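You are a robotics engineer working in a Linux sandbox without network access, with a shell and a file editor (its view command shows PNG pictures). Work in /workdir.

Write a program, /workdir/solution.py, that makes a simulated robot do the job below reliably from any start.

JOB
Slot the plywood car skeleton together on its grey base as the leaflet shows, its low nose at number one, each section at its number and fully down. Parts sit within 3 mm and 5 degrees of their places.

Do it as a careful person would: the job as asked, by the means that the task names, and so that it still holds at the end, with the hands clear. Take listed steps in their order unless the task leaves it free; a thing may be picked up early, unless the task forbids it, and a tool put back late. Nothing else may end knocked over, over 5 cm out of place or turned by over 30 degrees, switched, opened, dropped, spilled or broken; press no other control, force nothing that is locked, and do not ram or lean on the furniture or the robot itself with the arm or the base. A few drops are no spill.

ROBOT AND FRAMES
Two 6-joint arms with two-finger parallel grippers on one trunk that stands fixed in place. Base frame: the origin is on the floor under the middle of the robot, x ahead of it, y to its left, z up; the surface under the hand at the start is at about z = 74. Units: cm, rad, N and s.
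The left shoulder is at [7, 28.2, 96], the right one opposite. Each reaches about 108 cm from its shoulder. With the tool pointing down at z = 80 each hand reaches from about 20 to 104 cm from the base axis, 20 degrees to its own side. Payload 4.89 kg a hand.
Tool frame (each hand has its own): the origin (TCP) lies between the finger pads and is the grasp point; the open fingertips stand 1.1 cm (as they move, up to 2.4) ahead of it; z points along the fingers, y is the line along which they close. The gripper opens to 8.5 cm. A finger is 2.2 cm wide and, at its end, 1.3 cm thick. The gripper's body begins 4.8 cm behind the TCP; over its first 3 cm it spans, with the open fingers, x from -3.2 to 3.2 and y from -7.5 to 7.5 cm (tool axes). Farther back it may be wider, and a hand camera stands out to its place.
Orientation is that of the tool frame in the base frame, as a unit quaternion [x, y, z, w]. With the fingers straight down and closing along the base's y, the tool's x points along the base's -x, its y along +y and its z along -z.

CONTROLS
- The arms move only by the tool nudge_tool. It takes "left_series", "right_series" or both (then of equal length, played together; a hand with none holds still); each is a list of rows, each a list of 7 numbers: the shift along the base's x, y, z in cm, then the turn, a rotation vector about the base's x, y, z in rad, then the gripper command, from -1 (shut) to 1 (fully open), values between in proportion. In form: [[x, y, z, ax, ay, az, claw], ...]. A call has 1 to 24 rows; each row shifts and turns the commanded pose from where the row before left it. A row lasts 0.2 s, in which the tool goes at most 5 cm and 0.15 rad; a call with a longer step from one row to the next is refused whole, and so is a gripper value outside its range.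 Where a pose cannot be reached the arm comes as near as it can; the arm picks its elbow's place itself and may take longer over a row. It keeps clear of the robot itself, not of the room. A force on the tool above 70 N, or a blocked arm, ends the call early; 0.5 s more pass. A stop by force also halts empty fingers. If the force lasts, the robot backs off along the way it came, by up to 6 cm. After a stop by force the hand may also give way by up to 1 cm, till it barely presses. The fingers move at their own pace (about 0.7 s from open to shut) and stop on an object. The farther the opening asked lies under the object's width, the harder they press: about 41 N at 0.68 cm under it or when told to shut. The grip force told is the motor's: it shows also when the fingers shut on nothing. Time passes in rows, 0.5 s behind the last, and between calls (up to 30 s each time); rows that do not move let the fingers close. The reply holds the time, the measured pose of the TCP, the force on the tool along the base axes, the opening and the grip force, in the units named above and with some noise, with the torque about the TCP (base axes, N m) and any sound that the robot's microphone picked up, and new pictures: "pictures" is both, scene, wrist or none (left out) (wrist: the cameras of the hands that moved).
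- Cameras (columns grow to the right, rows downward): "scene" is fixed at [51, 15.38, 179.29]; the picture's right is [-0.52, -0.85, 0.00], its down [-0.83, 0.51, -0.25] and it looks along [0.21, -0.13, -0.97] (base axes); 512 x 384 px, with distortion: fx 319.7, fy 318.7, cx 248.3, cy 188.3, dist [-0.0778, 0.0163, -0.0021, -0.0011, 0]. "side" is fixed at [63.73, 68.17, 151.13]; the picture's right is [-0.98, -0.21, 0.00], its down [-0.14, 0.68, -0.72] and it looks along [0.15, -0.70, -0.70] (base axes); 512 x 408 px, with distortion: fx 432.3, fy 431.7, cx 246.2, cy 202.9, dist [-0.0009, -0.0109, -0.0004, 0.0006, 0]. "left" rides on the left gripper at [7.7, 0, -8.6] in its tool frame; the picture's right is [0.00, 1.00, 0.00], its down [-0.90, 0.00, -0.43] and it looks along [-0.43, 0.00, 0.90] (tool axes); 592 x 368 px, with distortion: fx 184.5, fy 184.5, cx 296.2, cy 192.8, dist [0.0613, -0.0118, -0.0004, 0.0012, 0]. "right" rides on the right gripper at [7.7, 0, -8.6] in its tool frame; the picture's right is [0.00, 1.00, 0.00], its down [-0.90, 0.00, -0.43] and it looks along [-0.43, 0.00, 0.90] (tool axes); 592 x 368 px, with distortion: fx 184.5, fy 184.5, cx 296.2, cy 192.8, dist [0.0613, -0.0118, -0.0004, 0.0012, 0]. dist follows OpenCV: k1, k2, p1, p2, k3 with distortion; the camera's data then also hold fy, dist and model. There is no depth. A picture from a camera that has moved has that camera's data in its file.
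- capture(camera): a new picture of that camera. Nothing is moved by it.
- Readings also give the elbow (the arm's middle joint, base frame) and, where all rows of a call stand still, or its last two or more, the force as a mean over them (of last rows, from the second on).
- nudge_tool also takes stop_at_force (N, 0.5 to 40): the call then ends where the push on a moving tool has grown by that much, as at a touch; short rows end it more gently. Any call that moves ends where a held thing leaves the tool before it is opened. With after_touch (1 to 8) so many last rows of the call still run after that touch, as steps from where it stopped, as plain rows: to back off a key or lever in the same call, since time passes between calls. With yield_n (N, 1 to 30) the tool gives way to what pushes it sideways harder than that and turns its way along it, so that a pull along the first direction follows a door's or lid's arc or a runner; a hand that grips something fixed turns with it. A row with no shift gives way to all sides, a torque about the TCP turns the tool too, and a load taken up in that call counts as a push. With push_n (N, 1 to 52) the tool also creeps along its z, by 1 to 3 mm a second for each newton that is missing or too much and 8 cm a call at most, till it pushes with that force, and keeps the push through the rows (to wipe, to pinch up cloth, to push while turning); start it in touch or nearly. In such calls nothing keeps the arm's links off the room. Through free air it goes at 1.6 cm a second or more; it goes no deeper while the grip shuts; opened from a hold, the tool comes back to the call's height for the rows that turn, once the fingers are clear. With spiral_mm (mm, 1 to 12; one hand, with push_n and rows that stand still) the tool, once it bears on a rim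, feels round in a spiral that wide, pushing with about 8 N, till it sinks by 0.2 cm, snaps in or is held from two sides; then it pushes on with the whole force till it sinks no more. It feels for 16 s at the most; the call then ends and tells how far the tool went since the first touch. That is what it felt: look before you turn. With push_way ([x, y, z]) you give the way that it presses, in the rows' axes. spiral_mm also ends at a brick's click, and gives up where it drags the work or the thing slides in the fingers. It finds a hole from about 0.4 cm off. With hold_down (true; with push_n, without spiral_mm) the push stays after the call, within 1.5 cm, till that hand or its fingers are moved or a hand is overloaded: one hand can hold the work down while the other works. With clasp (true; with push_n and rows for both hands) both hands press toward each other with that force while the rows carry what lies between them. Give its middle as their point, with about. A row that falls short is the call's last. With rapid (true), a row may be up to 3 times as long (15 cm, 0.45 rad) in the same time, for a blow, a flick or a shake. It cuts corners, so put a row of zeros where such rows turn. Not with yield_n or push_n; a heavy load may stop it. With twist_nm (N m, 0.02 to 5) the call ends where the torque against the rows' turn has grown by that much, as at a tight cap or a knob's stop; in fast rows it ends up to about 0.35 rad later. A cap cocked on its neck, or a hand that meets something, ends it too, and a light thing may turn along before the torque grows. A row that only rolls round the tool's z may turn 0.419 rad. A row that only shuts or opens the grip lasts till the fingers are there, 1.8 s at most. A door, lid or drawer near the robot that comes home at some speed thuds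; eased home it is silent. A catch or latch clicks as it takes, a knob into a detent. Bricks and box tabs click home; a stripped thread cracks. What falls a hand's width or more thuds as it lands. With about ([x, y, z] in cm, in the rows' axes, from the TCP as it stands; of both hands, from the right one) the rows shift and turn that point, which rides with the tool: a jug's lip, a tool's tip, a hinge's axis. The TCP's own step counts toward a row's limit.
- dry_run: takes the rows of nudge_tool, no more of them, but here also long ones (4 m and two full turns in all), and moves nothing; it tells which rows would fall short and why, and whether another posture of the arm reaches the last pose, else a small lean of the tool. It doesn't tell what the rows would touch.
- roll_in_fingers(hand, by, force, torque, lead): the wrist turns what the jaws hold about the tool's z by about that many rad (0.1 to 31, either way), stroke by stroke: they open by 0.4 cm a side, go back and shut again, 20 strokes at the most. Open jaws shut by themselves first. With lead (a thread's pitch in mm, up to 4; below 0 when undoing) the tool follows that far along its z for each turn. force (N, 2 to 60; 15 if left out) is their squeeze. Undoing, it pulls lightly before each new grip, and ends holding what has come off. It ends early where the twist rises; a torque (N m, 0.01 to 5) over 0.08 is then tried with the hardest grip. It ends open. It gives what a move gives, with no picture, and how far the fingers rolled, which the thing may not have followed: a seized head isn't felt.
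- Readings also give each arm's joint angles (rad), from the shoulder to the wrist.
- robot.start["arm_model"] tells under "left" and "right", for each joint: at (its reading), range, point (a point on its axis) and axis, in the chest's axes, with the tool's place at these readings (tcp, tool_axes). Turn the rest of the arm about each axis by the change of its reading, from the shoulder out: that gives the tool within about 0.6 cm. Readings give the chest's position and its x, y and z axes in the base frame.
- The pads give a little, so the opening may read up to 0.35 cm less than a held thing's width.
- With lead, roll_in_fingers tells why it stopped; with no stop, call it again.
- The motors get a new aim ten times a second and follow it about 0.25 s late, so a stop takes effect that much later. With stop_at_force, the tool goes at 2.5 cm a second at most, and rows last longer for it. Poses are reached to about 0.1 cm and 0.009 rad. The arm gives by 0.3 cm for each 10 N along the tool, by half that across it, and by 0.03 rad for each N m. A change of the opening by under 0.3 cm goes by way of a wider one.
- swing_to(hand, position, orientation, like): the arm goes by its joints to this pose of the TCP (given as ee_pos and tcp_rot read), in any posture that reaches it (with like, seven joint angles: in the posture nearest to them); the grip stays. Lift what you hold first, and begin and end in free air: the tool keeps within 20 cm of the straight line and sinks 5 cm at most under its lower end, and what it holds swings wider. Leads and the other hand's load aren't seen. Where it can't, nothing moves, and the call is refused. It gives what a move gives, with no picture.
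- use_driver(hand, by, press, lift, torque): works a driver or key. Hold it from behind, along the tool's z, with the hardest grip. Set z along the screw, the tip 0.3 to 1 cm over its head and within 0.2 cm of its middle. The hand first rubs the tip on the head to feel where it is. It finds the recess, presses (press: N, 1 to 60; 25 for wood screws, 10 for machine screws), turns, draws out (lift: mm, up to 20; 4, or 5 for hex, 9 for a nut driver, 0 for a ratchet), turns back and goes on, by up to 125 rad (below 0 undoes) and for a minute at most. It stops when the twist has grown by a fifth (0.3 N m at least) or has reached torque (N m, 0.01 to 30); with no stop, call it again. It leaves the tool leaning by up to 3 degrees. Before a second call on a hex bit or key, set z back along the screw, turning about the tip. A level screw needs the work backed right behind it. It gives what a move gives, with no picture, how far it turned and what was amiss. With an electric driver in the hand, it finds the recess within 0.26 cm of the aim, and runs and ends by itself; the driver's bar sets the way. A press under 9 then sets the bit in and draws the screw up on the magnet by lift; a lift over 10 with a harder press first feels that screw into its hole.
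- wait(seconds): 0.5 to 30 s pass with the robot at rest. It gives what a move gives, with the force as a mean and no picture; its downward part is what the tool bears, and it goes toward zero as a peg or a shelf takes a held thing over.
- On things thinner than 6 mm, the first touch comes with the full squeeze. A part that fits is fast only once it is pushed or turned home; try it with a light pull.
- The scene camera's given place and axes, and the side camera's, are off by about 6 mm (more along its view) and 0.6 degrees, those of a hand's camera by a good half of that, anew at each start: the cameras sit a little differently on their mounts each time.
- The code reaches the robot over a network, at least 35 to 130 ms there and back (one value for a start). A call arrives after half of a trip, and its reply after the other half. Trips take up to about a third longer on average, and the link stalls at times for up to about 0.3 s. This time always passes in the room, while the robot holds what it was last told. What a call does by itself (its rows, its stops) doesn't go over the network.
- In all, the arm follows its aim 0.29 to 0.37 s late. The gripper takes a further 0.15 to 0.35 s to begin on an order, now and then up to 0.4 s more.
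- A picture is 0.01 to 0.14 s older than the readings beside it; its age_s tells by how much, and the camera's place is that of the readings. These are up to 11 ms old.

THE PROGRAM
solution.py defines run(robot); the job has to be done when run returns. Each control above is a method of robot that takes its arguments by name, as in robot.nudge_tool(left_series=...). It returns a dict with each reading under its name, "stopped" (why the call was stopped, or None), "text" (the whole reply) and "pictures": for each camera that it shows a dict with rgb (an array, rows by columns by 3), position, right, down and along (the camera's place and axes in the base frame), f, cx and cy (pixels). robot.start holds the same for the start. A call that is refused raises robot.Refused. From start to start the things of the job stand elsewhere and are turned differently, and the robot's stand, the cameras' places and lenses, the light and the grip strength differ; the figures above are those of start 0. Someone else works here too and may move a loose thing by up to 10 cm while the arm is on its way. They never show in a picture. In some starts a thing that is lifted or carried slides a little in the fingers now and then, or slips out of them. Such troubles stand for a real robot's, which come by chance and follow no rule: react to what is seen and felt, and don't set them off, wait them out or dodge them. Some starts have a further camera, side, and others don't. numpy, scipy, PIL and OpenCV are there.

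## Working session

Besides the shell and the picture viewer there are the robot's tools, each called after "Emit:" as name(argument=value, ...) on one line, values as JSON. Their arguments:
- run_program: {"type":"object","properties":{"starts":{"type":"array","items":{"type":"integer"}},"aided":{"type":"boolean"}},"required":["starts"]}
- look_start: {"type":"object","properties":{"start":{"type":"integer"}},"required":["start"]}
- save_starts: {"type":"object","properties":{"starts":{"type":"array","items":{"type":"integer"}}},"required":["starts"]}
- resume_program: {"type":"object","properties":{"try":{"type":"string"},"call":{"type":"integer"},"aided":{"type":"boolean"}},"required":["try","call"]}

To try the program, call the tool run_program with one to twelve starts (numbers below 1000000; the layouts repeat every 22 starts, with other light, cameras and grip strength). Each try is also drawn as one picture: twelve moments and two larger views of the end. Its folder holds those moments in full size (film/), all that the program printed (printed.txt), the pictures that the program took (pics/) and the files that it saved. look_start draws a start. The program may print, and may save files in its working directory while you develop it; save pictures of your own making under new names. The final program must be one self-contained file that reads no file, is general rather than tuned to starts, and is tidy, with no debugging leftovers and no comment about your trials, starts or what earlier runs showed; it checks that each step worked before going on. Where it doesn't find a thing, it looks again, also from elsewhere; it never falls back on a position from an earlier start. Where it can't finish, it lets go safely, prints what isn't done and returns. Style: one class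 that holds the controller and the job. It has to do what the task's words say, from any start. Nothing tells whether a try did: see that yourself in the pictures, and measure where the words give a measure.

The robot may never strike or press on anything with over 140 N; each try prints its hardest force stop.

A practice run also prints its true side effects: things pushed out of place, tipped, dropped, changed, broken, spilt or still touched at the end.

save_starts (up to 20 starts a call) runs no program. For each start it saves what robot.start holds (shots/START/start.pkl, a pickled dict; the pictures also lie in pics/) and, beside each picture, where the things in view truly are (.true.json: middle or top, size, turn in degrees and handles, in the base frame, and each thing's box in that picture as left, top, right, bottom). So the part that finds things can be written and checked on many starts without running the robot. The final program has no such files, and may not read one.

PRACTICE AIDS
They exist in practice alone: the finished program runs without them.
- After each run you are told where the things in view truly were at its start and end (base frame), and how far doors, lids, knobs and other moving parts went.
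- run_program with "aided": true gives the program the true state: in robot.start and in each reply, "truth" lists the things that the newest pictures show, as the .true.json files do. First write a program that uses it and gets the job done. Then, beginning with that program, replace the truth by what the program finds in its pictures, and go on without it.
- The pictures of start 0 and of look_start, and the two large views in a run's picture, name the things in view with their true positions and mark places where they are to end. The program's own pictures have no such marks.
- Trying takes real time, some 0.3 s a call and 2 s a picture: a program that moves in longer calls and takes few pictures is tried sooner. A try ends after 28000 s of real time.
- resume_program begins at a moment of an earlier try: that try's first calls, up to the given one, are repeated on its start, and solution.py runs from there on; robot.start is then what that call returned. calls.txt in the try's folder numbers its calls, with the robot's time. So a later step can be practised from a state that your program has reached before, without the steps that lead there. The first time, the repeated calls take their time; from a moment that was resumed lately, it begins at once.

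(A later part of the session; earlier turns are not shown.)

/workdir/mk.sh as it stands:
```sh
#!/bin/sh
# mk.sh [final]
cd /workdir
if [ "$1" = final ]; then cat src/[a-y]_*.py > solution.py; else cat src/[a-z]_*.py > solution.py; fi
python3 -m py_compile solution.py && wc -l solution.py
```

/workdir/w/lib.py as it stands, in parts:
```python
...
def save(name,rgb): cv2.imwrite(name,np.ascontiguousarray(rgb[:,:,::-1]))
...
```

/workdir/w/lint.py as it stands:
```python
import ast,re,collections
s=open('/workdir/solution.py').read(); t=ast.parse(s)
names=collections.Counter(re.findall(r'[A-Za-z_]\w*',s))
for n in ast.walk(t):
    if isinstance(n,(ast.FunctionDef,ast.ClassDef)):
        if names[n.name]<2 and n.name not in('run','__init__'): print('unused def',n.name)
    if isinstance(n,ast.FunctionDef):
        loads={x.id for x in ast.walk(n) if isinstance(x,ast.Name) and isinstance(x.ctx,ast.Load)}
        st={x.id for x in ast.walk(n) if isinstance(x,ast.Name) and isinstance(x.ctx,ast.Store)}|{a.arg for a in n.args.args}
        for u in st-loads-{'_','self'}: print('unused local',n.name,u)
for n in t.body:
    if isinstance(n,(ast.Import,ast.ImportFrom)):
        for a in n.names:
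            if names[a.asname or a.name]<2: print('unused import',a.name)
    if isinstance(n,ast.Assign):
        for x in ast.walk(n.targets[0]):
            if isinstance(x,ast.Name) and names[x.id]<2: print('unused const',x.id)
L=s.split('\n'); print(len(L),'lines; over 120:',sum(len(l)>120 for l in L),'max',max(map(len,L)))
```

Emit:
run_program(starts=[20,21,108,109,110,112,113,115,118,119,120,121])

```text
start 20: the program ran to its end; ended at 927 s after 391 calls; force stops 0; side effects: none; picture: runs/037_start20/film.png
truly, at the start (base frame, cm): wooden wheel disc middle [61.7, -35.1, 76.7], turned -103.0 degrees; wooden wheel disc middle [70.7, -34.3, 76.7], turned -34.0 degrees; wooden wheel disc middle [108.2, -20.6, 76.7], turned -21.0 degrees; wooden wheel disc middle [83.7, -35.1, 76.7], turned 1.0 degrees; plywood side profile middle [87.1, 0.5, 80.7], turned -90.0 degrees; plywood side profile middle [92.6, 0.5, 80.7], turned -90.0 degrees; plywood section middle [69.7, 29.5, 77.6], turned -90.0 degrees; plywood section middle [79.1, 29.5, 78.1], turned -90.0 degrees; plywood section middle [93.2, 29.5, 79.4], turned -90.0 degrees; plywood section middle [83.8, 29.5, 80.1], turned -90.0 degrees; plywood section middle [88.5, 29.5, 79.9], turned -90.0 degrees; plywood section middle [74.4, 29.5, 79.5], turned -90.0 degrees; plywood section middle [65.0, 29.5, 78.7], turned -90.0 degrees; grey skeleton base middle [72.0, 0.5, 76.7], turned -90.0 degrees; skeleton project board middle [79.1, 4.0, 75.7], turned -90.0 degrees
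truly, at the end (base frame, cm): wooden wheel disc middle [66.6, 10.9, 78.7], turned -90.0 degrees; wooden wheel disc middle [79.4, 11.0, 78.7], turned 90.0 degrees; wooden wheel disc middle [66.6, -10.0, 78.7], turned -90.0 degrees; wooden wheel disc middle [79.3, -9.9, 78.7], turned -90.0 degrees; plywood side profile middle [75.9, 0.5, 81.9], turned -90.0 degrees; plywood side profile middle [69.9, 0.5, 81.9], turned -90.0 degrees; plywood section middle [72.9, 13.1, 80.0], turned 180.0 degrees; plywood section middle [72.9, 8.9, 80.5], turned 180.0 degrees; plywood section middle [72.9, 4.7, 81.8], turned 180.0 degrees; plywood section middle [72.9, 0.5, 82.5], turned 180.0 degrees; plywood section middle [72.9, -3.7, 82.3], turned 180.0 degrees; plywood section middle [72.9, -7.9, 81.9], turned 180.0 degrees; plywood section middle [72.9, -12.1, 81.1], turned -179.0 degrees

start 21: the program ran to its end; ended at 1015 s after 435 calls; force stops 0; side effects: none; picture: runs/037_start21/film.png
truly, at the start (base frame, cm): wooden wheel disc middle [62.7, -24.7, 77.5], turned 39.0 degrees; wooden wheel disc middle [78.4, -26.5, 77.5], turned -23.0 degrees; wooden wheel disc middle [83.2, -34.3, 76.7], turned 17.0 degrees; wooden wheel disc middle [101.4, -3.8, 76.7], turned 34.0 degrees; plywood side profile middle [87.1, 0.5, 80.7], turned -90.0 degrees; plywood side profile middle [92.6, 0.5, 80.7], turned -90.0 degrees; plywood section middle [69.7, 29.5, 77.6], turned -90.0 degrees; plywood section middle [79.1, 29.5, 78.1], turned -90.0 degrees; plywood section middle [93.2, 29.5, 79.4], turned -90.0 degrees; plywood section middle [83.8, 29.5, 80.1], turned -90.0 degrees; plywood section middle [88.5, 29.5, 79.9], turned -90.0 degrees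; plywood section middle [74.4, 29.5, 79.5], turned -90.0 degrees; plywood section middle [65.0, 29.5, 78.7], turned -90.0 degrees; grey skeleton base middle [72.0, 0.5, 76.7], turned -90.0 degrees; skeleton project board middle [79.1, 4.0, 75.7], turned -90.0 degrees
truly, at the end (base frame, cm): wooden wheel disc middle [79.3, -10.1, 78.7], turned -90.0 degrees; wooden wheel disc middle [66.5, 10.9, 78.7], turned -90.0 degrees; wooden wheel disc middle [79.4, 11.1, 78.7], turned 90.0 degrees; wooden wheel disc middle [66.5, -10.1, 78.7], turned -90.0 degrees; plywood side profile middle [75.9, 0.5, 81.9], turned -90.0 degrees; plywood side profile middle [69.9, 0.5, 81.9], turned -90.0 degrees; plywood section middle [72.9, 13.1, 80.0], turned 180.0 degrees; plywood section middle [72.9, 8.9, 80.5], turned 180.0 degrees; plywood section middle [72.9, 4.7, 81.8], turned 180.0 degrees; plywood section middle [72.9, 0.5, 82.5], turned 180.0 degrees; plywood section middle [72.9, -3.7, 82.3], turned 180.0 degrees; plywood section middle [72.9, -7.9, 81.9], turned 180.0 degrees; plywood section middle [72.9, -12.1, 81.1], turned 180.0 degrees

start 108: the program ran to its end; ended at 1004 s after 407 calls; force stops 0; side effects: none; picture: runs/037_start108/film.png
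truly, at the start (base frame, cm): wooden wheel disc middle [61.7, -35.1, 76.7], turned -103.0 degrees; wooden wheel disc middle [70.7, -34.3, 76.7], turned -34.0 degrees; wooden wheel disc middle [108.2, -20.6, 76.7], turned -21.0 degrees; wooden wheel disc middle [83.7, -35.1, 76.7], turned 1.0 degrees; plywood side profile middle [87.1, 0.5, 80.7], turned -90.0 degrees; plywood side profile middle [92.6, 0.5, 80.7], turned -90.0 degrees; plywood section middle [69.7, 29.5, 77.6], turned -90.0 degrees; plywood section middle [79.1, 29.5, 78.1], turned -90.0 degrees; plywood section middle [93.2, 29.5, 79.4], turned -90.0 degrees; plywood section middle [83.8, 29.5, 80.1], turned -90.0 degrees; plywood section middle [88.5, 29.5, 79.9], turned -90.0 degrees; plywood section middle [74.4, 29.5, 79.5], turned -90.0 degrees; plywood section middle [65.0, 29.5, 78.7], turned -90.0 degrees; skeleton project board middle [79.1, 4.0, 75.7], turned -90.0 degrees; grey skeleton base middle [72.0, 0.5, 76.7], turned -90.0 degrees
truly, at the end (base frame, cm): wooden wheel disc middle [79.4, -10.0, 78.7], turned -90.0 degrees; wooden wheel disc middle [79.3, 10.9, 78.7], turned -90.0 degrees; wooden wheel disc middle [66.6, -10.1, 78.7], turned -90.0 degrees; wooden wheel disc middle [66.6, 10.9, 78.7], turned 89.0 degrees; plywood side profile middle [75.9, 0.5, 81.9], turned -90.0 degrees; plywood side profile middle [69.9, 0.5, 81.9], turned -90.0 degrees; plywood section middle [72.9, 13.1, 80.0], turned -180.0 degrees; plywood section middle [72.9, 8.9, 80.5], turned -180.0 degrees; plywood section middle [72.9, 4.6, 81.8], turned -180.0 degrees; plywood section middle [72.9, 0.4, 82.5], turned -180.0 degrees; plywood section middle [73.0, -3.7, 82.3], turned -180.0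 degrees; plywood section middle [73.0, -8.0, 81.9], turned 180.0 degrees; plywood section middle [72.9, -12.2, 81.1], turned -180.0 degrees

start 109: the program ran to its end; ended at 1265 s after 518 calls; force stops 0; side effects: none; picture: runs/037_start109/film.png
truly, at the start (base frame, cm): wooden wheel disc middle [62.7, -24.7, 77.5], turned 39.0 degrees; wooden wheel disc middle [78.4, -26.5, 77.5], turned -23.0 degrees; wooden wheel disc middle [83.2, -34.3, 76.7], turned 17.0 degrees; wooden wheel disc middle [101.4, -3.8, 76.7], turned 34.0 degrees; plywood side profile middle [87.1, 0.5, 80.7], turned -90.0 degrees; plywood side profile middle [92.6, 0.5, 80.7], turned -90.0 degrees; plywood section middle [69.7, 29.5, 77.6], turned -90.0 degrees; plywood section middle [79.1, 29.5, 78.1], turned -90.0 degrees; plywood section middle [93.2, 29.5, 79.4], turned -90.0 degrees; plywood section middle [83.8, 29.5, 80.1], turned -90.0 degrees; plywood section middle [88.5, 29.5, 79.9], turned -90.0 degrees; plywood section middle [74.4, 29.5, 79.5], turned -90.0 degrees; plywood section middle [65.0, 29.5, 78.7], turned -90.0 degrees; grey skeleton base middle [72.0, 0.5, 76.7], turned -90.0 degrees; skeleton project board middle [79.1, 4.0, 75.7], turned -90.0 degrees
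truly, at the end (base frame, cm): wooden wheel disc middle [79.4, -10.1, 78.7], turned -90.0 degrees; wooden wheel disc middle [79.4, 11.0, 78.7], turned 90.0 degrees; wooden wheel disc middle [66.6, 11.0, 78.7], turned -90.0 degrees; wooden wheel disc middle [66.5, -10.1, 78.7], turned 90.0 degrees; plywood side profile middle [76.0, 0.5, 81.9], turned -90.0 degrees; plywood side profile middle [70.0, 0.5, 81.9], turned -90.0 degrees; plywood section middle [73.0, 13.1, 80.0], turned 180.0 degrees; plywood section middle [73.0, 8.9, 80.5], turned -180.0 degrees; plywood section middle [73.0, 4.7, 81.8], turned 180.0 degrees; plywood section middle [73.0, 0.5, 82.5], turned -180.0 degrees; plywood section middle [72.9, -3.7, 82.3], turned 0.0 degrees; plywood section middle [73.0, -7.9, 81.9], turned 180.0 degrees; plywood section middle [73.0, -12.1, 81.1], turned -180.0 degrees

start 110: the program ran to its end; ended at 910 s after 372 calls; force stops 0; side effects: none; picture: runs/037_start110/film.png
truly, at the start (base frame, cm): wooden wheel disc middle [65.5, -23.4, 77.5], turned -131.0 degrees; wooden wheel disc middle [75.5, -35.8, 74.7], turned 178.0 degrees; wooden wheel disc middle [93.9, -26.0, 77.5], turned 57.0 degrees; wooden wheel disc middle [91.1, -35.2, 76.7], turned 86.0 degrees; plywood side profile middle [87.1, 0.5, 80.7], turned -90.0 degrees; plywood side profile middle [92.6, 0.5, 80.7], turned -90.0 degrees; plywood section middle [69.7, 29.5, 77.6], turned -90.0 degrees; plywood section middle [79.1, 29.5, 78.1], turned -90.0 degrees; plywood section middle [93.2, 29.5, 79.4], turned -90.0 degrees; plywood section middle [83.8, 29.5, 80.1], turned -90.0 degrees; plywood section middle [88.5, 29.5, 79.9], turned -90.0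 degrees; plywood section middle [74.4, 29.5, 79.5], turned -90.0 degrees; plywood section middle [65.0, 29.5, 78.7], turned -90.0 degrees; grey skeleton base middle [72.0, 0.5, 76.7], turned -90.0 degrees
truly, at the end (base frame, cm): wooden wheel disc middle [79.4, 11.0, 78.7], turned -90.0 degrees; wooden wheel disc middle [66.6, -10.1, 78.7], turned -90.0 degrees; wooden wheel disc middle [79.4, -10.1, 78.7], turned -90.0 degrees; wooden wheel disc middle [66.6, 10.9, 78.7], turned -90.0 degrees; plywood side profile middle [76.0, 0.5, 81.9], turned -90.0 degrees; plywood side profile middle [70.0, 0.5, 81.9], turned -90.0 degrees; plywood section middle [73.0, 13.1, 80.0], turned 180.0 degrees; plywood section middle [73.0, 8.9, 80.5], turned 180.0 degrees; plywood section middle [73.0, 4.7, 81.8], turned 180.0 degrees; plywood section middle [73.0, 0.5, 82.5], turned 180.0 degrees; plywood section middle [73.0, -3.7, 82.3], turned 180.0 degrees; plywood section middle [72.9, -7.9, 81.9], turned 180.0 degrees; plywood section middle [72.9, -12.1, 81.1], turned 180.0 degrees

start 112: the program ran to its end; ended at 939 s after 401 calls; force stops 0; side effects: none; picture: runs/037_start112/film.png
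truly, at the start (base frame, cm): wooden wheel disc middle [68.1, -35.6, 76.7], turned -170.0 degrees; wooden wheel disc middle [94.1, -24.2, 77.5], turned -50.0 degrees; wooden wheel disc middle [86.4, -35.2, 76.7], turned 90.0 degrees; wooden wheel disc middle [61.9, -35.9, 76.7], turned 65.0 degrees; plywood side profile middle [87.1, 0.5, 80.7], turned -90.0 degrees; plywood side profile middle [92.6, 0.5, 80.7], turned -90.0 degrees; plywood section middle [69.7, 29.5, 77.6], turned -90.0 degrees; plywood section middle [79.1, 29.5, 78.1], turned -90.0 degrees; plywood section middle [93.2, 29.5, 79.4], turned -90.0 degrees; plywood section middle [83.8, 29.5, 80.1], turned -90.0 degrees; plywood section middle [88.5, 29.5, 79.9], turned -90.0 degrees; plywood section middle [74.4, 29.5, 79.5], turned -90.0 degrees; plywood section middle [65.0, 29.5, 78.7], turned -90.0 degrees; grey skeleton base middle [72.0, 0.5, 76.7], turned -90.0 degrees; skeleton project board middle [79.1, 4.0, 75.7], turned -90.0 degrees
truly, at the end (base frame, cm): wooden wheel disc middle [66.6, -10.0, 78.7], turned 90.0 degrees; wooden wheel disc middle [79.4, -10.0, 78.7], turned 90.0 degrees; wooden wheel disc middle [79.4, 11.1, 78.7], turned -90.0 degrees; wooden wheel disc middle [66.6, 10.9, 78.7], turned 90.0 degrees; plywood side profile middle [76.0, 0.5, 81.9], turned -90.0 degrees; plywood side profile middle [70.0, 0.5, 81.9], turned -90.0 degrees; plywood section middle [73.0, 13.1, 80.0], turned -180.0 degrees; plywood section middle [73.0, 8.9, 80.5], turned -180.0 degrees; plywood section middle [73.0, 4.7, 81.8], turned -180.0 degrees; plywood section middle [72.9, 0.5, 82.5], turned -180.0 degrees; plywood section middle [73.0, -3.7, 82.3], turned -180.0 degrees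; plywood section middle [73.0, -7.9, 81.9], turned -180.0 degrees; plywood section middle [73.0, -12.1, 81.1], turned -180.0 degrees

start 113: the program ran to its end; ended at 911 s after 379 calls; force stops 0; side effects: none; picture: runs/037_start113/film.png
truly, at the start (base frame, cm): wooden wheel disc middle [64.4, -44.8, 76.7], turned 24.0 degrees; wooden wheel disc middle [94.3, -33.0, 77.5], turned -99.0 degrees; wooden wheel disc middle [100.5, -11.3, 76.7], turned -120.0 degrees; wooden wheel disc middle [78.0, -32.2, 77.5], turned -151.0 degrees; plywood side profile middle [87.1, -9.5, 80.7], turned -90.0 degrees; plywood side profile middle [92.6, -9.5, 80.7], turned -90.0 degrees; plywood section middle [69.7, 19.5, 77.6], turned -90.0 degrees; plywood section middle [79.1, 19.5, 78.1], turned -90.0 degrees; plywood section middle [93.2, 19.5, 79.4], turned -90.0 degrees; plywood section middle [83.8, 19.5, 80.1], turned -90.0 degrees; plywood section middle [88.5, 19.5, 79.9], turned -90.0 degrees; plywood section middle [74.4, 19.5, 79.5], turned -90.0 degrees; plywood section middle [65.0, 19.5, 78.7], turned -90.0 degrees; grey skeleton base middle [72.0, -9.5, 76.7], turned -90.0 degrees; skeleton project board middle [79.1, -6.0, 75.7], turned -90.0 degrees
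truly, at the end (base frame, cm): wooden wheel disc middle [79.4, 0.9, 78.7], turned 90.0 degrees; wooden wheel disc middle [66.6, 1.0, 78.7], turned 90.0 degrees; wooden wheel disc middle [66.6, -20.0, 78.7], turned -90.0 degrees; wooden wheel disc middle [79.4, -20.0, 78.7], turned -90.0 degrees; plywood side profile middle [76.0, -9.5, 81.9], turned -90.0 degrees; plywood side profile middle [70.0, -9.5, 81.9], turned -90.0 degrees; plywood section middle [73.0, 3.1, 80.0], turned 180.0 degrees; plywood section middle [73.0, -1.1, 80.5], turned 180.0 degrees; plywood section middle [73.0, -5.3, 81.8], turned 180.0 degrees; plywood section middle [73.0, -9.5, 82.5], turned 180.0 degrees; plywood section middle [73.0, -13.7, 82.3], turned 180.0 degrees; plywood section middle [73.0, -17.9, 81.9], turned 180.0 degrees; plywood section middle [72.9, -22.0, 81.1], turned 180.0 degrees

start 115: the program ran to its end; ended at 975 s after 398 calls; force stops 0; side effects: none; picture: runs/037_start115/film.png
truly, at the start (base frame, cm): wooden wheel disc middle [64.1, -35.1, 76.7], turned 119.0 degrees; wooden wheel disc middle [94.7, -27.3, 77.5], turned 9.0 degrees; wooden wheel disc middle [83.8, -35.9, 76.7], turned -117.0 degrees; wooden wheel disc middle [88.0, -29.0, 77.5], turned 50.0 degrees; plywood side profile middle [87.1, 0.5, 80.7], turned -90.0 degrees; plywood side profile middle [92.6, 0.5, 80.7], turned -90.0 degrees; plywood section middle [69.7, 29.5, 77.6], turned -90.0 degrees; plywood section middle [79.1, 29.5, 78.1], turned -90.0 degrees; plywood section middle [93.2, 29.5, 79.4], turned -90.0 degrees; plywood section middle [83.8, 29.5, 80.1], turned -90.0 degrees; plywood section middle [88.5, 29.5, 79.9], turned -90.0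 degrees; plywood section middle [74.4, 29.5, 79.5], turned -90.0 degrees; plywood section middle [65.0, 29.5, 78.7], turned -90.0 degrees; grey skeleton base middle [72.0, 0.5, 76.7], turned -90.0 degrees; skeleton project board middle [79.1, 4.0, 75.7], turned -90.0 degrees
truly, at the end (base frame, cm): wooden wheel disc middle [79.3, 10.9, 78.7], turned -90.0 degrees; wooden wheel disc middle [66.6, -10.0, 78.7], turned 90.0 degrees; wooden wheel disc middle [79.4, -10.0, 78.7], turned 90.0 degrees; wooden wheel disc middle [66.6, 11.0, 78.7], turned -90.0 degrees; plywood side profile middle [76.0, 0.5, 81.9], turned -90.0 degrees; plywood side profile middle [70.0, 0.5, 81.9], turned -90.0 degrees; plywood section middle [72.9, 13.0, 80.0], turned -180.0 degrees; plywood section middle [72.9, 8.9, 80.5], turned -180.0 degrees; plywood section middle [73.0, 4.6, 81.8], turned 180.0 degrees; plywood section middle [73.0, 0.4, 82.5], turned 180.0 degrees; plywood section middle [72.9, -3.8, 82.3], turned 180.0 degrees; plywood section middle [73.0, -8.0, 81.9], turned 180.0 degrees; plywood section middle [72.9, -12.1, 81.1], turned -180.0 degrees

start 118: the program ran to its end; ended at 985 s after 411 calls; force stops 0; side effects: none; picture: runs/037_start118/film.png
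truly, at the start (base frame, cm): wooden wheel disc middle [60.0, -32.6, 76.7], turned -78.0 degrees; wooden wheel disc middle [79.3, -33.7, 77.5], turned -4.0 degrees; wooden wheel disc middle [102.3, -24.8, 74.7], turned -106.0 degrees; wooden wheel disc middle [90.1, 1.2, 77.5], turned -92.0 degrees; plywood side profile middle [87.1, -4.5, 80.7], turned -90.0 degrees; plywood side profile middle [92.6, -4.5, 80.7], turned -90.0 degrees; plywood section middle [69.7, 24.5, 77.6], turned -90.0 degrees; plywood section middle [79.1, 24.5, 78.1], turned -90.0 degrees; plywood section middle [93.2, 24.5, 79.4], turned -90.0 degrees; plywood section middle [83.8, 24.5, 80.1], turned -90.0 degrees; plywood section middle [88.5, 24.5, 79.9], turned -90.0 degrees; plywood section middle [74.4, 24.5, 79.5], turned -90.0 degrees; plywood section middle [65.0, 24.5, 78.7], turned -90.0 degrees; grey skeleton base middle [72.0, -4.5, 76.7], turned -90.0 degrees; skeleton project board middle [79.1, -1.0, 75.7], turned -90.0 degrees
truly, at the end (base frame, cm): wooden wheel disc middle [79.3, 6.1, 78.7], turned 90.0 degrees; wooden wheel disc middle [79.4, -15.0, 78.7], turned 90.0 degrees; wooden wheel disc middle [66.6, -15.0, 78.7], turned 91.0 degrees; wooden wheel disc middle [66.5, 6.0, 78.7], turned -90.0 degrees; plywood side profile middle [75.9, -4.5, 81.9], turned -90.0 degrees; plywood side profile middle [69.9, -4.5, 81.9], turned -90.0 degrees; plywood section middle [72.9, 8.1, 80.0], turned -180.0 degrees; plywood section middle [72.9, 3.9, 80.5], turned 180.0 degrees; plywood section middle [72.9, -0.3, 81.8], turned -180.0 degrees; plywood section middle [72.9, -4.5, 82.5], turned 180.0 degrees; plywood section middle [72.9, -8.7, 82.3], turned 180.0 degrees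; plywood section middle [73.0, -12.9, 81.9], turned 180.0 degrees; plywood section middle [73.0, -17.1, 81.1], turned -180.0 degrees

start 119: the program ran to its end; ended at 1136 s after 458 calls; force stops 0; side effects: none; picture: runs/037_start119/film.png
truly, at the start (base frame, cm): wooden wheel disc middle [62.6, -23.4, 77.5], turned -26.0 degrees; wooden wheel disc middle [78.2, -23.0, 77.5], turned 178.0 degrees; wooden wheel disc middle [80.9, -36.4, 76.7], turned -43.0 degrees; wooden wheel disc middle [97.5, -17.4, 76.7], turned -78.0 degrees; plywood side profile middle [87.1, 0.5, 80.7], turned -90.0 degrees; plywood side profile middle [92.6, 0.5, 80.7], turned -90.0 degrees; plywood section middle [69.7, 29.5, 77.6], turned -90.0 degrees; plywood section middle [79.1, 29.5, 78.1], turned -90.0 degrees; plywood section middle [93.2, 29.5, 79.4], turned -90.0 degrees; plywood section middle [83.8, 29.5, 80.1], turned -90.0 degrees; plywood section middle [88.5, 29.5, 79.9], turned -90.0 degrees; plywood section middle [74.4, 29.5, 79.5], turned -90.0 degrees; plywood section middle [65.0, 29.5, 78.7], turned -90.0 degrees; grey skeleton base middle [72.0, 0.5, 76.7], turned -90.0 degrees; skeleton project board middle [79.1, 4.0, 75.7], turned -90.0 degrees
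truly, at the end (base frame, cm): wooden wheel disc middle [66.6, 11.0, 78.7], turned -90.0 degrees; wooden wheel disc middle [79.4, -10.0, 78.7], turned -90.0 degrees; wooden wheel disc middle [79.4, 10.9, 78.7], turned -90.0 degrees; wooden wheel disc middle [66.5, -10.0, 78.7], turned -90.0 degrees; plywood side profile middle [75.9, 0.5, 81.9], turned -90.0 degrees; plywood side profile middle [69.9, 0.5, 81.9], turned -90.0 degrees; plywood section middle [73.0, 13.1, 80.0], turned 180.0 degrees; plywood section middle [73.0, 8.8, 80.5], turned 180.0 degrees; plywood section middle [73.0, 4.7, 81.8], turned 180.0 degrees; plywood section middle [73.0, 0.5, 82.5], turned 180.0 degrees; plywood section middle [72.9, -3.7, 82.3], turned 180.0 degrees; plywood section middle [72.9, -7.9, 81.9], turned -180.0 degrees; plywood section middle [72.9, -12.1, 81.1], turned 0.0 degrees

start 120: the program ran to its end; ended at 1068 s after 448 calls; force stops 0; side effects: none; picture: runs/037_start120/film.png
truly, at the start (base frame, cm): wooden wheel disc middle [83.9, -15.9, 77.5], turned -107.0 degrees; wooden wheel disc middle [71.7, -22.7, 77.5], turned -56.0 degrees; wooden wheel disc middle [101.8, -19.3, 76.7], turned -115.0 degrees; wooden wheel disc middle [91.8, -20.5, 77.5], turned 104.0 degrees; plywood side profile middle [87.1, 0.5, 80.7], turned -90.0 degrees; plywood side profile middle [92.6, 0.5, 80.7], turned -90.0 degrees; plywood section middle [69.7, 29.5, 77.6], turned -90.0 degrees; plywood section middle [79.1, 29.5, 78.1], turned -90.0 degrees; plywood section middle [93.2, 29.5, 79.4], turned -90.0 degrees; plywood section middle [83.8, 29.5, 80.1], turned -90.0 degrees; plywood section middle [88.5, 29.5, 79.9], turned -90.0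 degrees; plywood section middle [74.4, 29.5, 79.5], turned -90.0 degrees; plywood section middle [65.0, 29.5, 78.7], turned -90.0 degrees; grey skeleton base middle [72.0, 0.5, 76.7], turned -90.0 degrees
truly, at the end (base frame, cm): wooden wheel disc middle [66.6, 10.8, 78.7], turned -90.0 degrees; wooden wheel disc middle [66.6, -10.1, 78.7], turned -90.0 degrees; wooden wheel disc middle [79.4, -10.2, 78.7], turned 90.0 degrees; wooden wheel disc middle [79.4, 10.9, 78.7], turned -90.0 degrees; plywood side profile middle [76.0, 0.4, 81.9], turned -90.0 degrees; plywood side profile middle [70.0, 0.4, 81.9], turned -90.0 degrees; plywood section middle [73.0, 13.0, 80.0], turned 180.0 degrees; plywood section middle [73.0, 8.7, 80.5], turned 180.0 degrees; plywood section middle [73.0, 4.6, 81.8], turned 180.0 degrees; plywood section middle [72.9, 0.4, 82.5], turned 180.0 degrees; plywood section middle [73.0, -3.8, 82.3], turned 180.0 degrees; plywood section middle [73.0, -8.1, 81.9], turned 180.0 degrees; plywood section middle [73.0, -12.2, 81.1], turned -180.0 degrees

start 121: the program ran to its end; ended at 953 s after 397 calls; force stops 0; side effects: none; picture: runs/037_start121/film.png
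truly, at the start (base frame, cm): wooden wheel disc middle [94.1, -33.6, 77.5], turned 3.0 degrees; wooden wheel disc middle [66.7, -31.0, 77.5], turned 12.0 degrees; wooden wheel disc middle [79.2, -35.5, 77.5], turned -109.0 degrees; wooden wheel disc middle [96.1, -17.7, 77.5], turned 76.0 degrees; plywood side profile middle [87.1, -9.5, 80.7], turned -90.0 degrees; plywood side profile middle [92.6, -9.5, 80.7], turned -90.0 degrees; plywood section middle [69.7, 19.5, 77.6], turned -90.0 degrees; plywood section middle [79.1, 19.5, 78.1], turned -90.0 degrees; plywood section middle [93.2, 19.5, 79.4], turned -90.0 degrees; plywood section middle [83.8, 19.5, 80.1], turned -90.0 degrees; plywood section middle [88.5, 19.5, 79.9], turned -90.0 degrees; plywood section middle [74.4, 19.5, 79.5], turned -90.0 degrees; plywood section middle [65.0, 19.5, 78.7], turned -90.0 degrees; grey skeleton base middle [72.0, -9.5, 76.7], turned -90.0 degrees; skeleton project board middle [79.1, -6.0, 75.7], turned -90.0 degrees
truly, at the end (base frame, cm): wooden wheel disc middle [66.6, 0.9, 78.7], turned -90.0 degrees; wooden wheel disc middle [79.4, 1.0, 78.7], turned 90.0 degrees; wooden wheel disc middle [79.5, -20.1, 78.7], turned -90.0 degrees; wooden wheel disc middle [66.6, -20.1, 78.7], turned -91.0 degrees; plywood side profile middle [76.0, -9.5, 81.9], turned -90.0 degrees; plywood side profile middle [70.0, -9.5, 81.9], turned -90.0 degrees; plywood section middle [73.0, 3.1, 80.0], turned 180.0 degrees; plywood section middle [73.0, -1.1, 80.5], turned 180.0 degrees; plywood section middle [73.0, -5.3, 81.8], turned 180.0 degrees; plywood section middle [73.0, -9.5, 82.5], turned 180.0 degrees; plywood section middle [73.0, -13.7, 82.3], turned 180.0 degrees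; plywood section middle [73.1, -17.9, 81.9], turned -180.0 degrees; plywood section middle [73.1, -22.1, 81.1], turned 180.0 degrees
```

```bash
cd /workdir; for s in 20 21 108 109 110 112 113 115 118 119 120 121; do echo "== $s: $(cat runs/037_start$s/printed.txt | tr '\n' ' ' | cut -c1-200)"; done; head -c 1500 runs/037_start109/calls.txt
```

```text
== 20: 
== 21: 
== 108: 
== 109: 
== 110: 
== 112: 
== 113: 
== 115: 
== 118: 
== 119: 
== 120: 
== 121: 
1 2.4 s nudge_tool
2 5.1 s nudge_tool
3 5.2 s capture
4 9.5 s nudge_tool
5 9.6 s capture
6 14.2 s nudge_tool
7 14.3 s capture
8 17.8 s nudge_tool
9 17.9 s capture
10 21.5 s nudge_tool
11 21.6 s capture
12 23.7 s nudge_tool
13 23.8 s capture
14 26.0 s nudge_tool
15 26.3 s capture
16 30.3 s nudge_tool
17 30.4 s capture
18 32.9 s nudge_tool
19 37.5 s nudge_tool
20 37.7 s capture
21 40.1 s nudge_tool
22 40.2 s capture
23 43.7 s nudge_tool
24 43.8 s capture
25 47.4 s nudge_tool
26 47.5 s capture
27 52.0 s nudge_tool
28 52.1 s capture
29 54.3 s nudge_tool
30 54.4 s capture
31 56.9 s nudge_tool
32 57.0 s capture
33 59.0 s nudge_tool
34 59.1 s capture
35 63.2 s nudge_tool
36 63.3 s capture
37 86.0 s nudge_tool
38 86.1 s capture
39 88.3 s nudge_tool
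40 90.2 s nudge_tool
41 91.6 s nudge_tool
42 93.5 s nudge_tool
43 100.1 s nudge_tool
44 104.8 s nudge_tool
45 104.9 s capture
46 106.5 s nudge_tool
47 106.5 s capture
48 107.6 s nudge_tool
49 109.0 s nudge_tool
50 110.3 s nudge_tool
51 111.7 s nudge_tool
52 113.0 s nudge_tool
53 114.4 s nudge_tool
54 115.3 s nudge_tool
55 116.7 s nudge_tool
56 118.0 s nudge_tool
57 119.4 s nudge_tool
58 120.7 s nudge_tool
59 122.0 s nudge_tool
60 123.4 s nudge_tool
61 123.5 s capture
62 123.6 s capture
63 128.6 s nudge_tool
64 130.7 s nudge_tool
65 130.8 s capture
66 133.4 s nudge_tool
67 134.3 s nudge_tool
68 136.3 s nudge_tool
69 137.8 s nudge_tool
70 139.8 s nudge_tool
71 157.0 s nudge_tool
72 160.4 s nudge_tool
73 160.5 s capture
74 162.1 s nudge_tool
```

View /workdir/runs/037_start109/film.png

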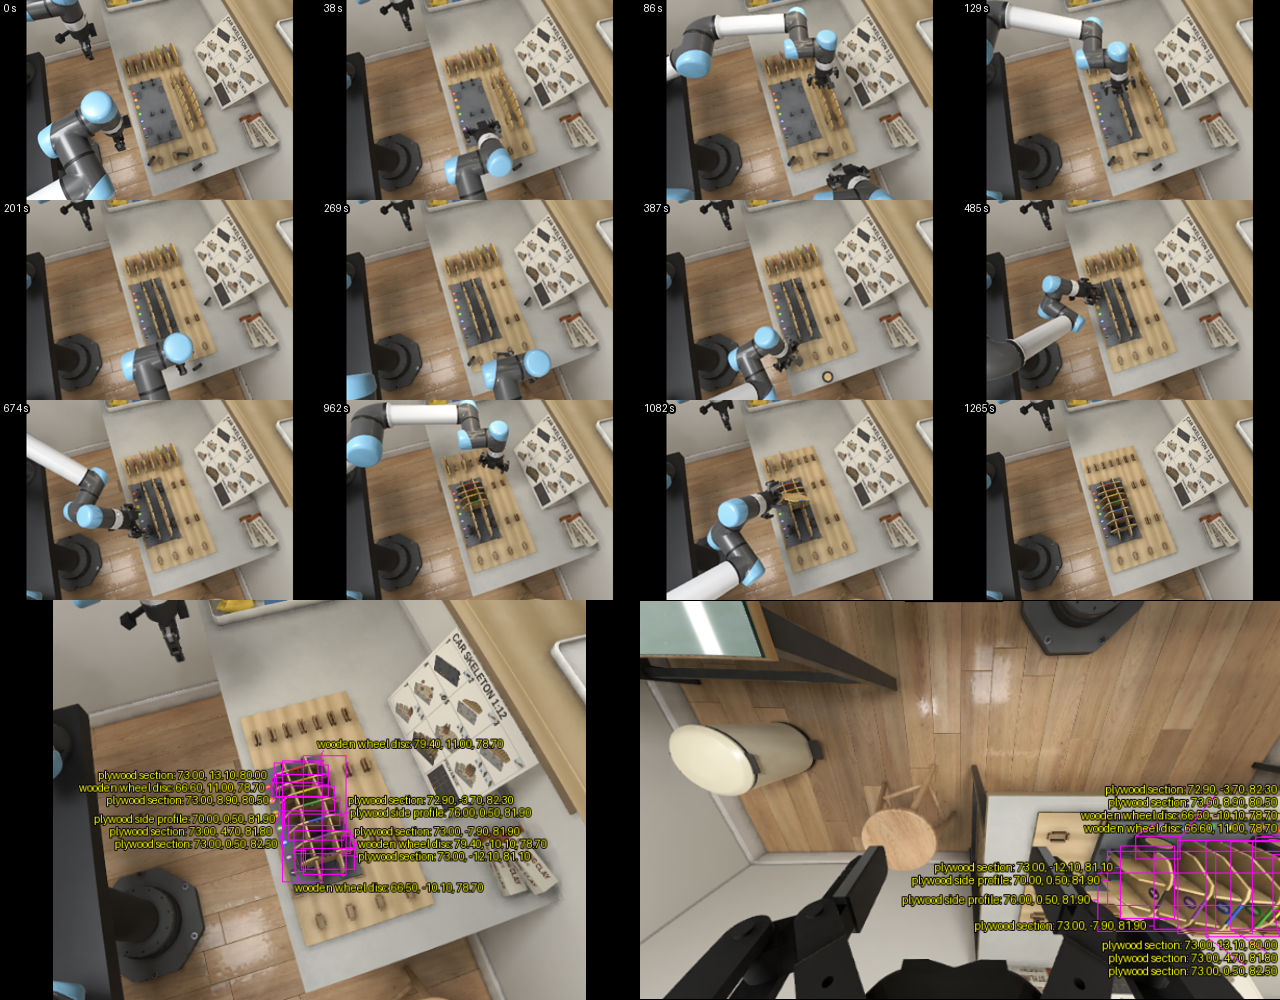

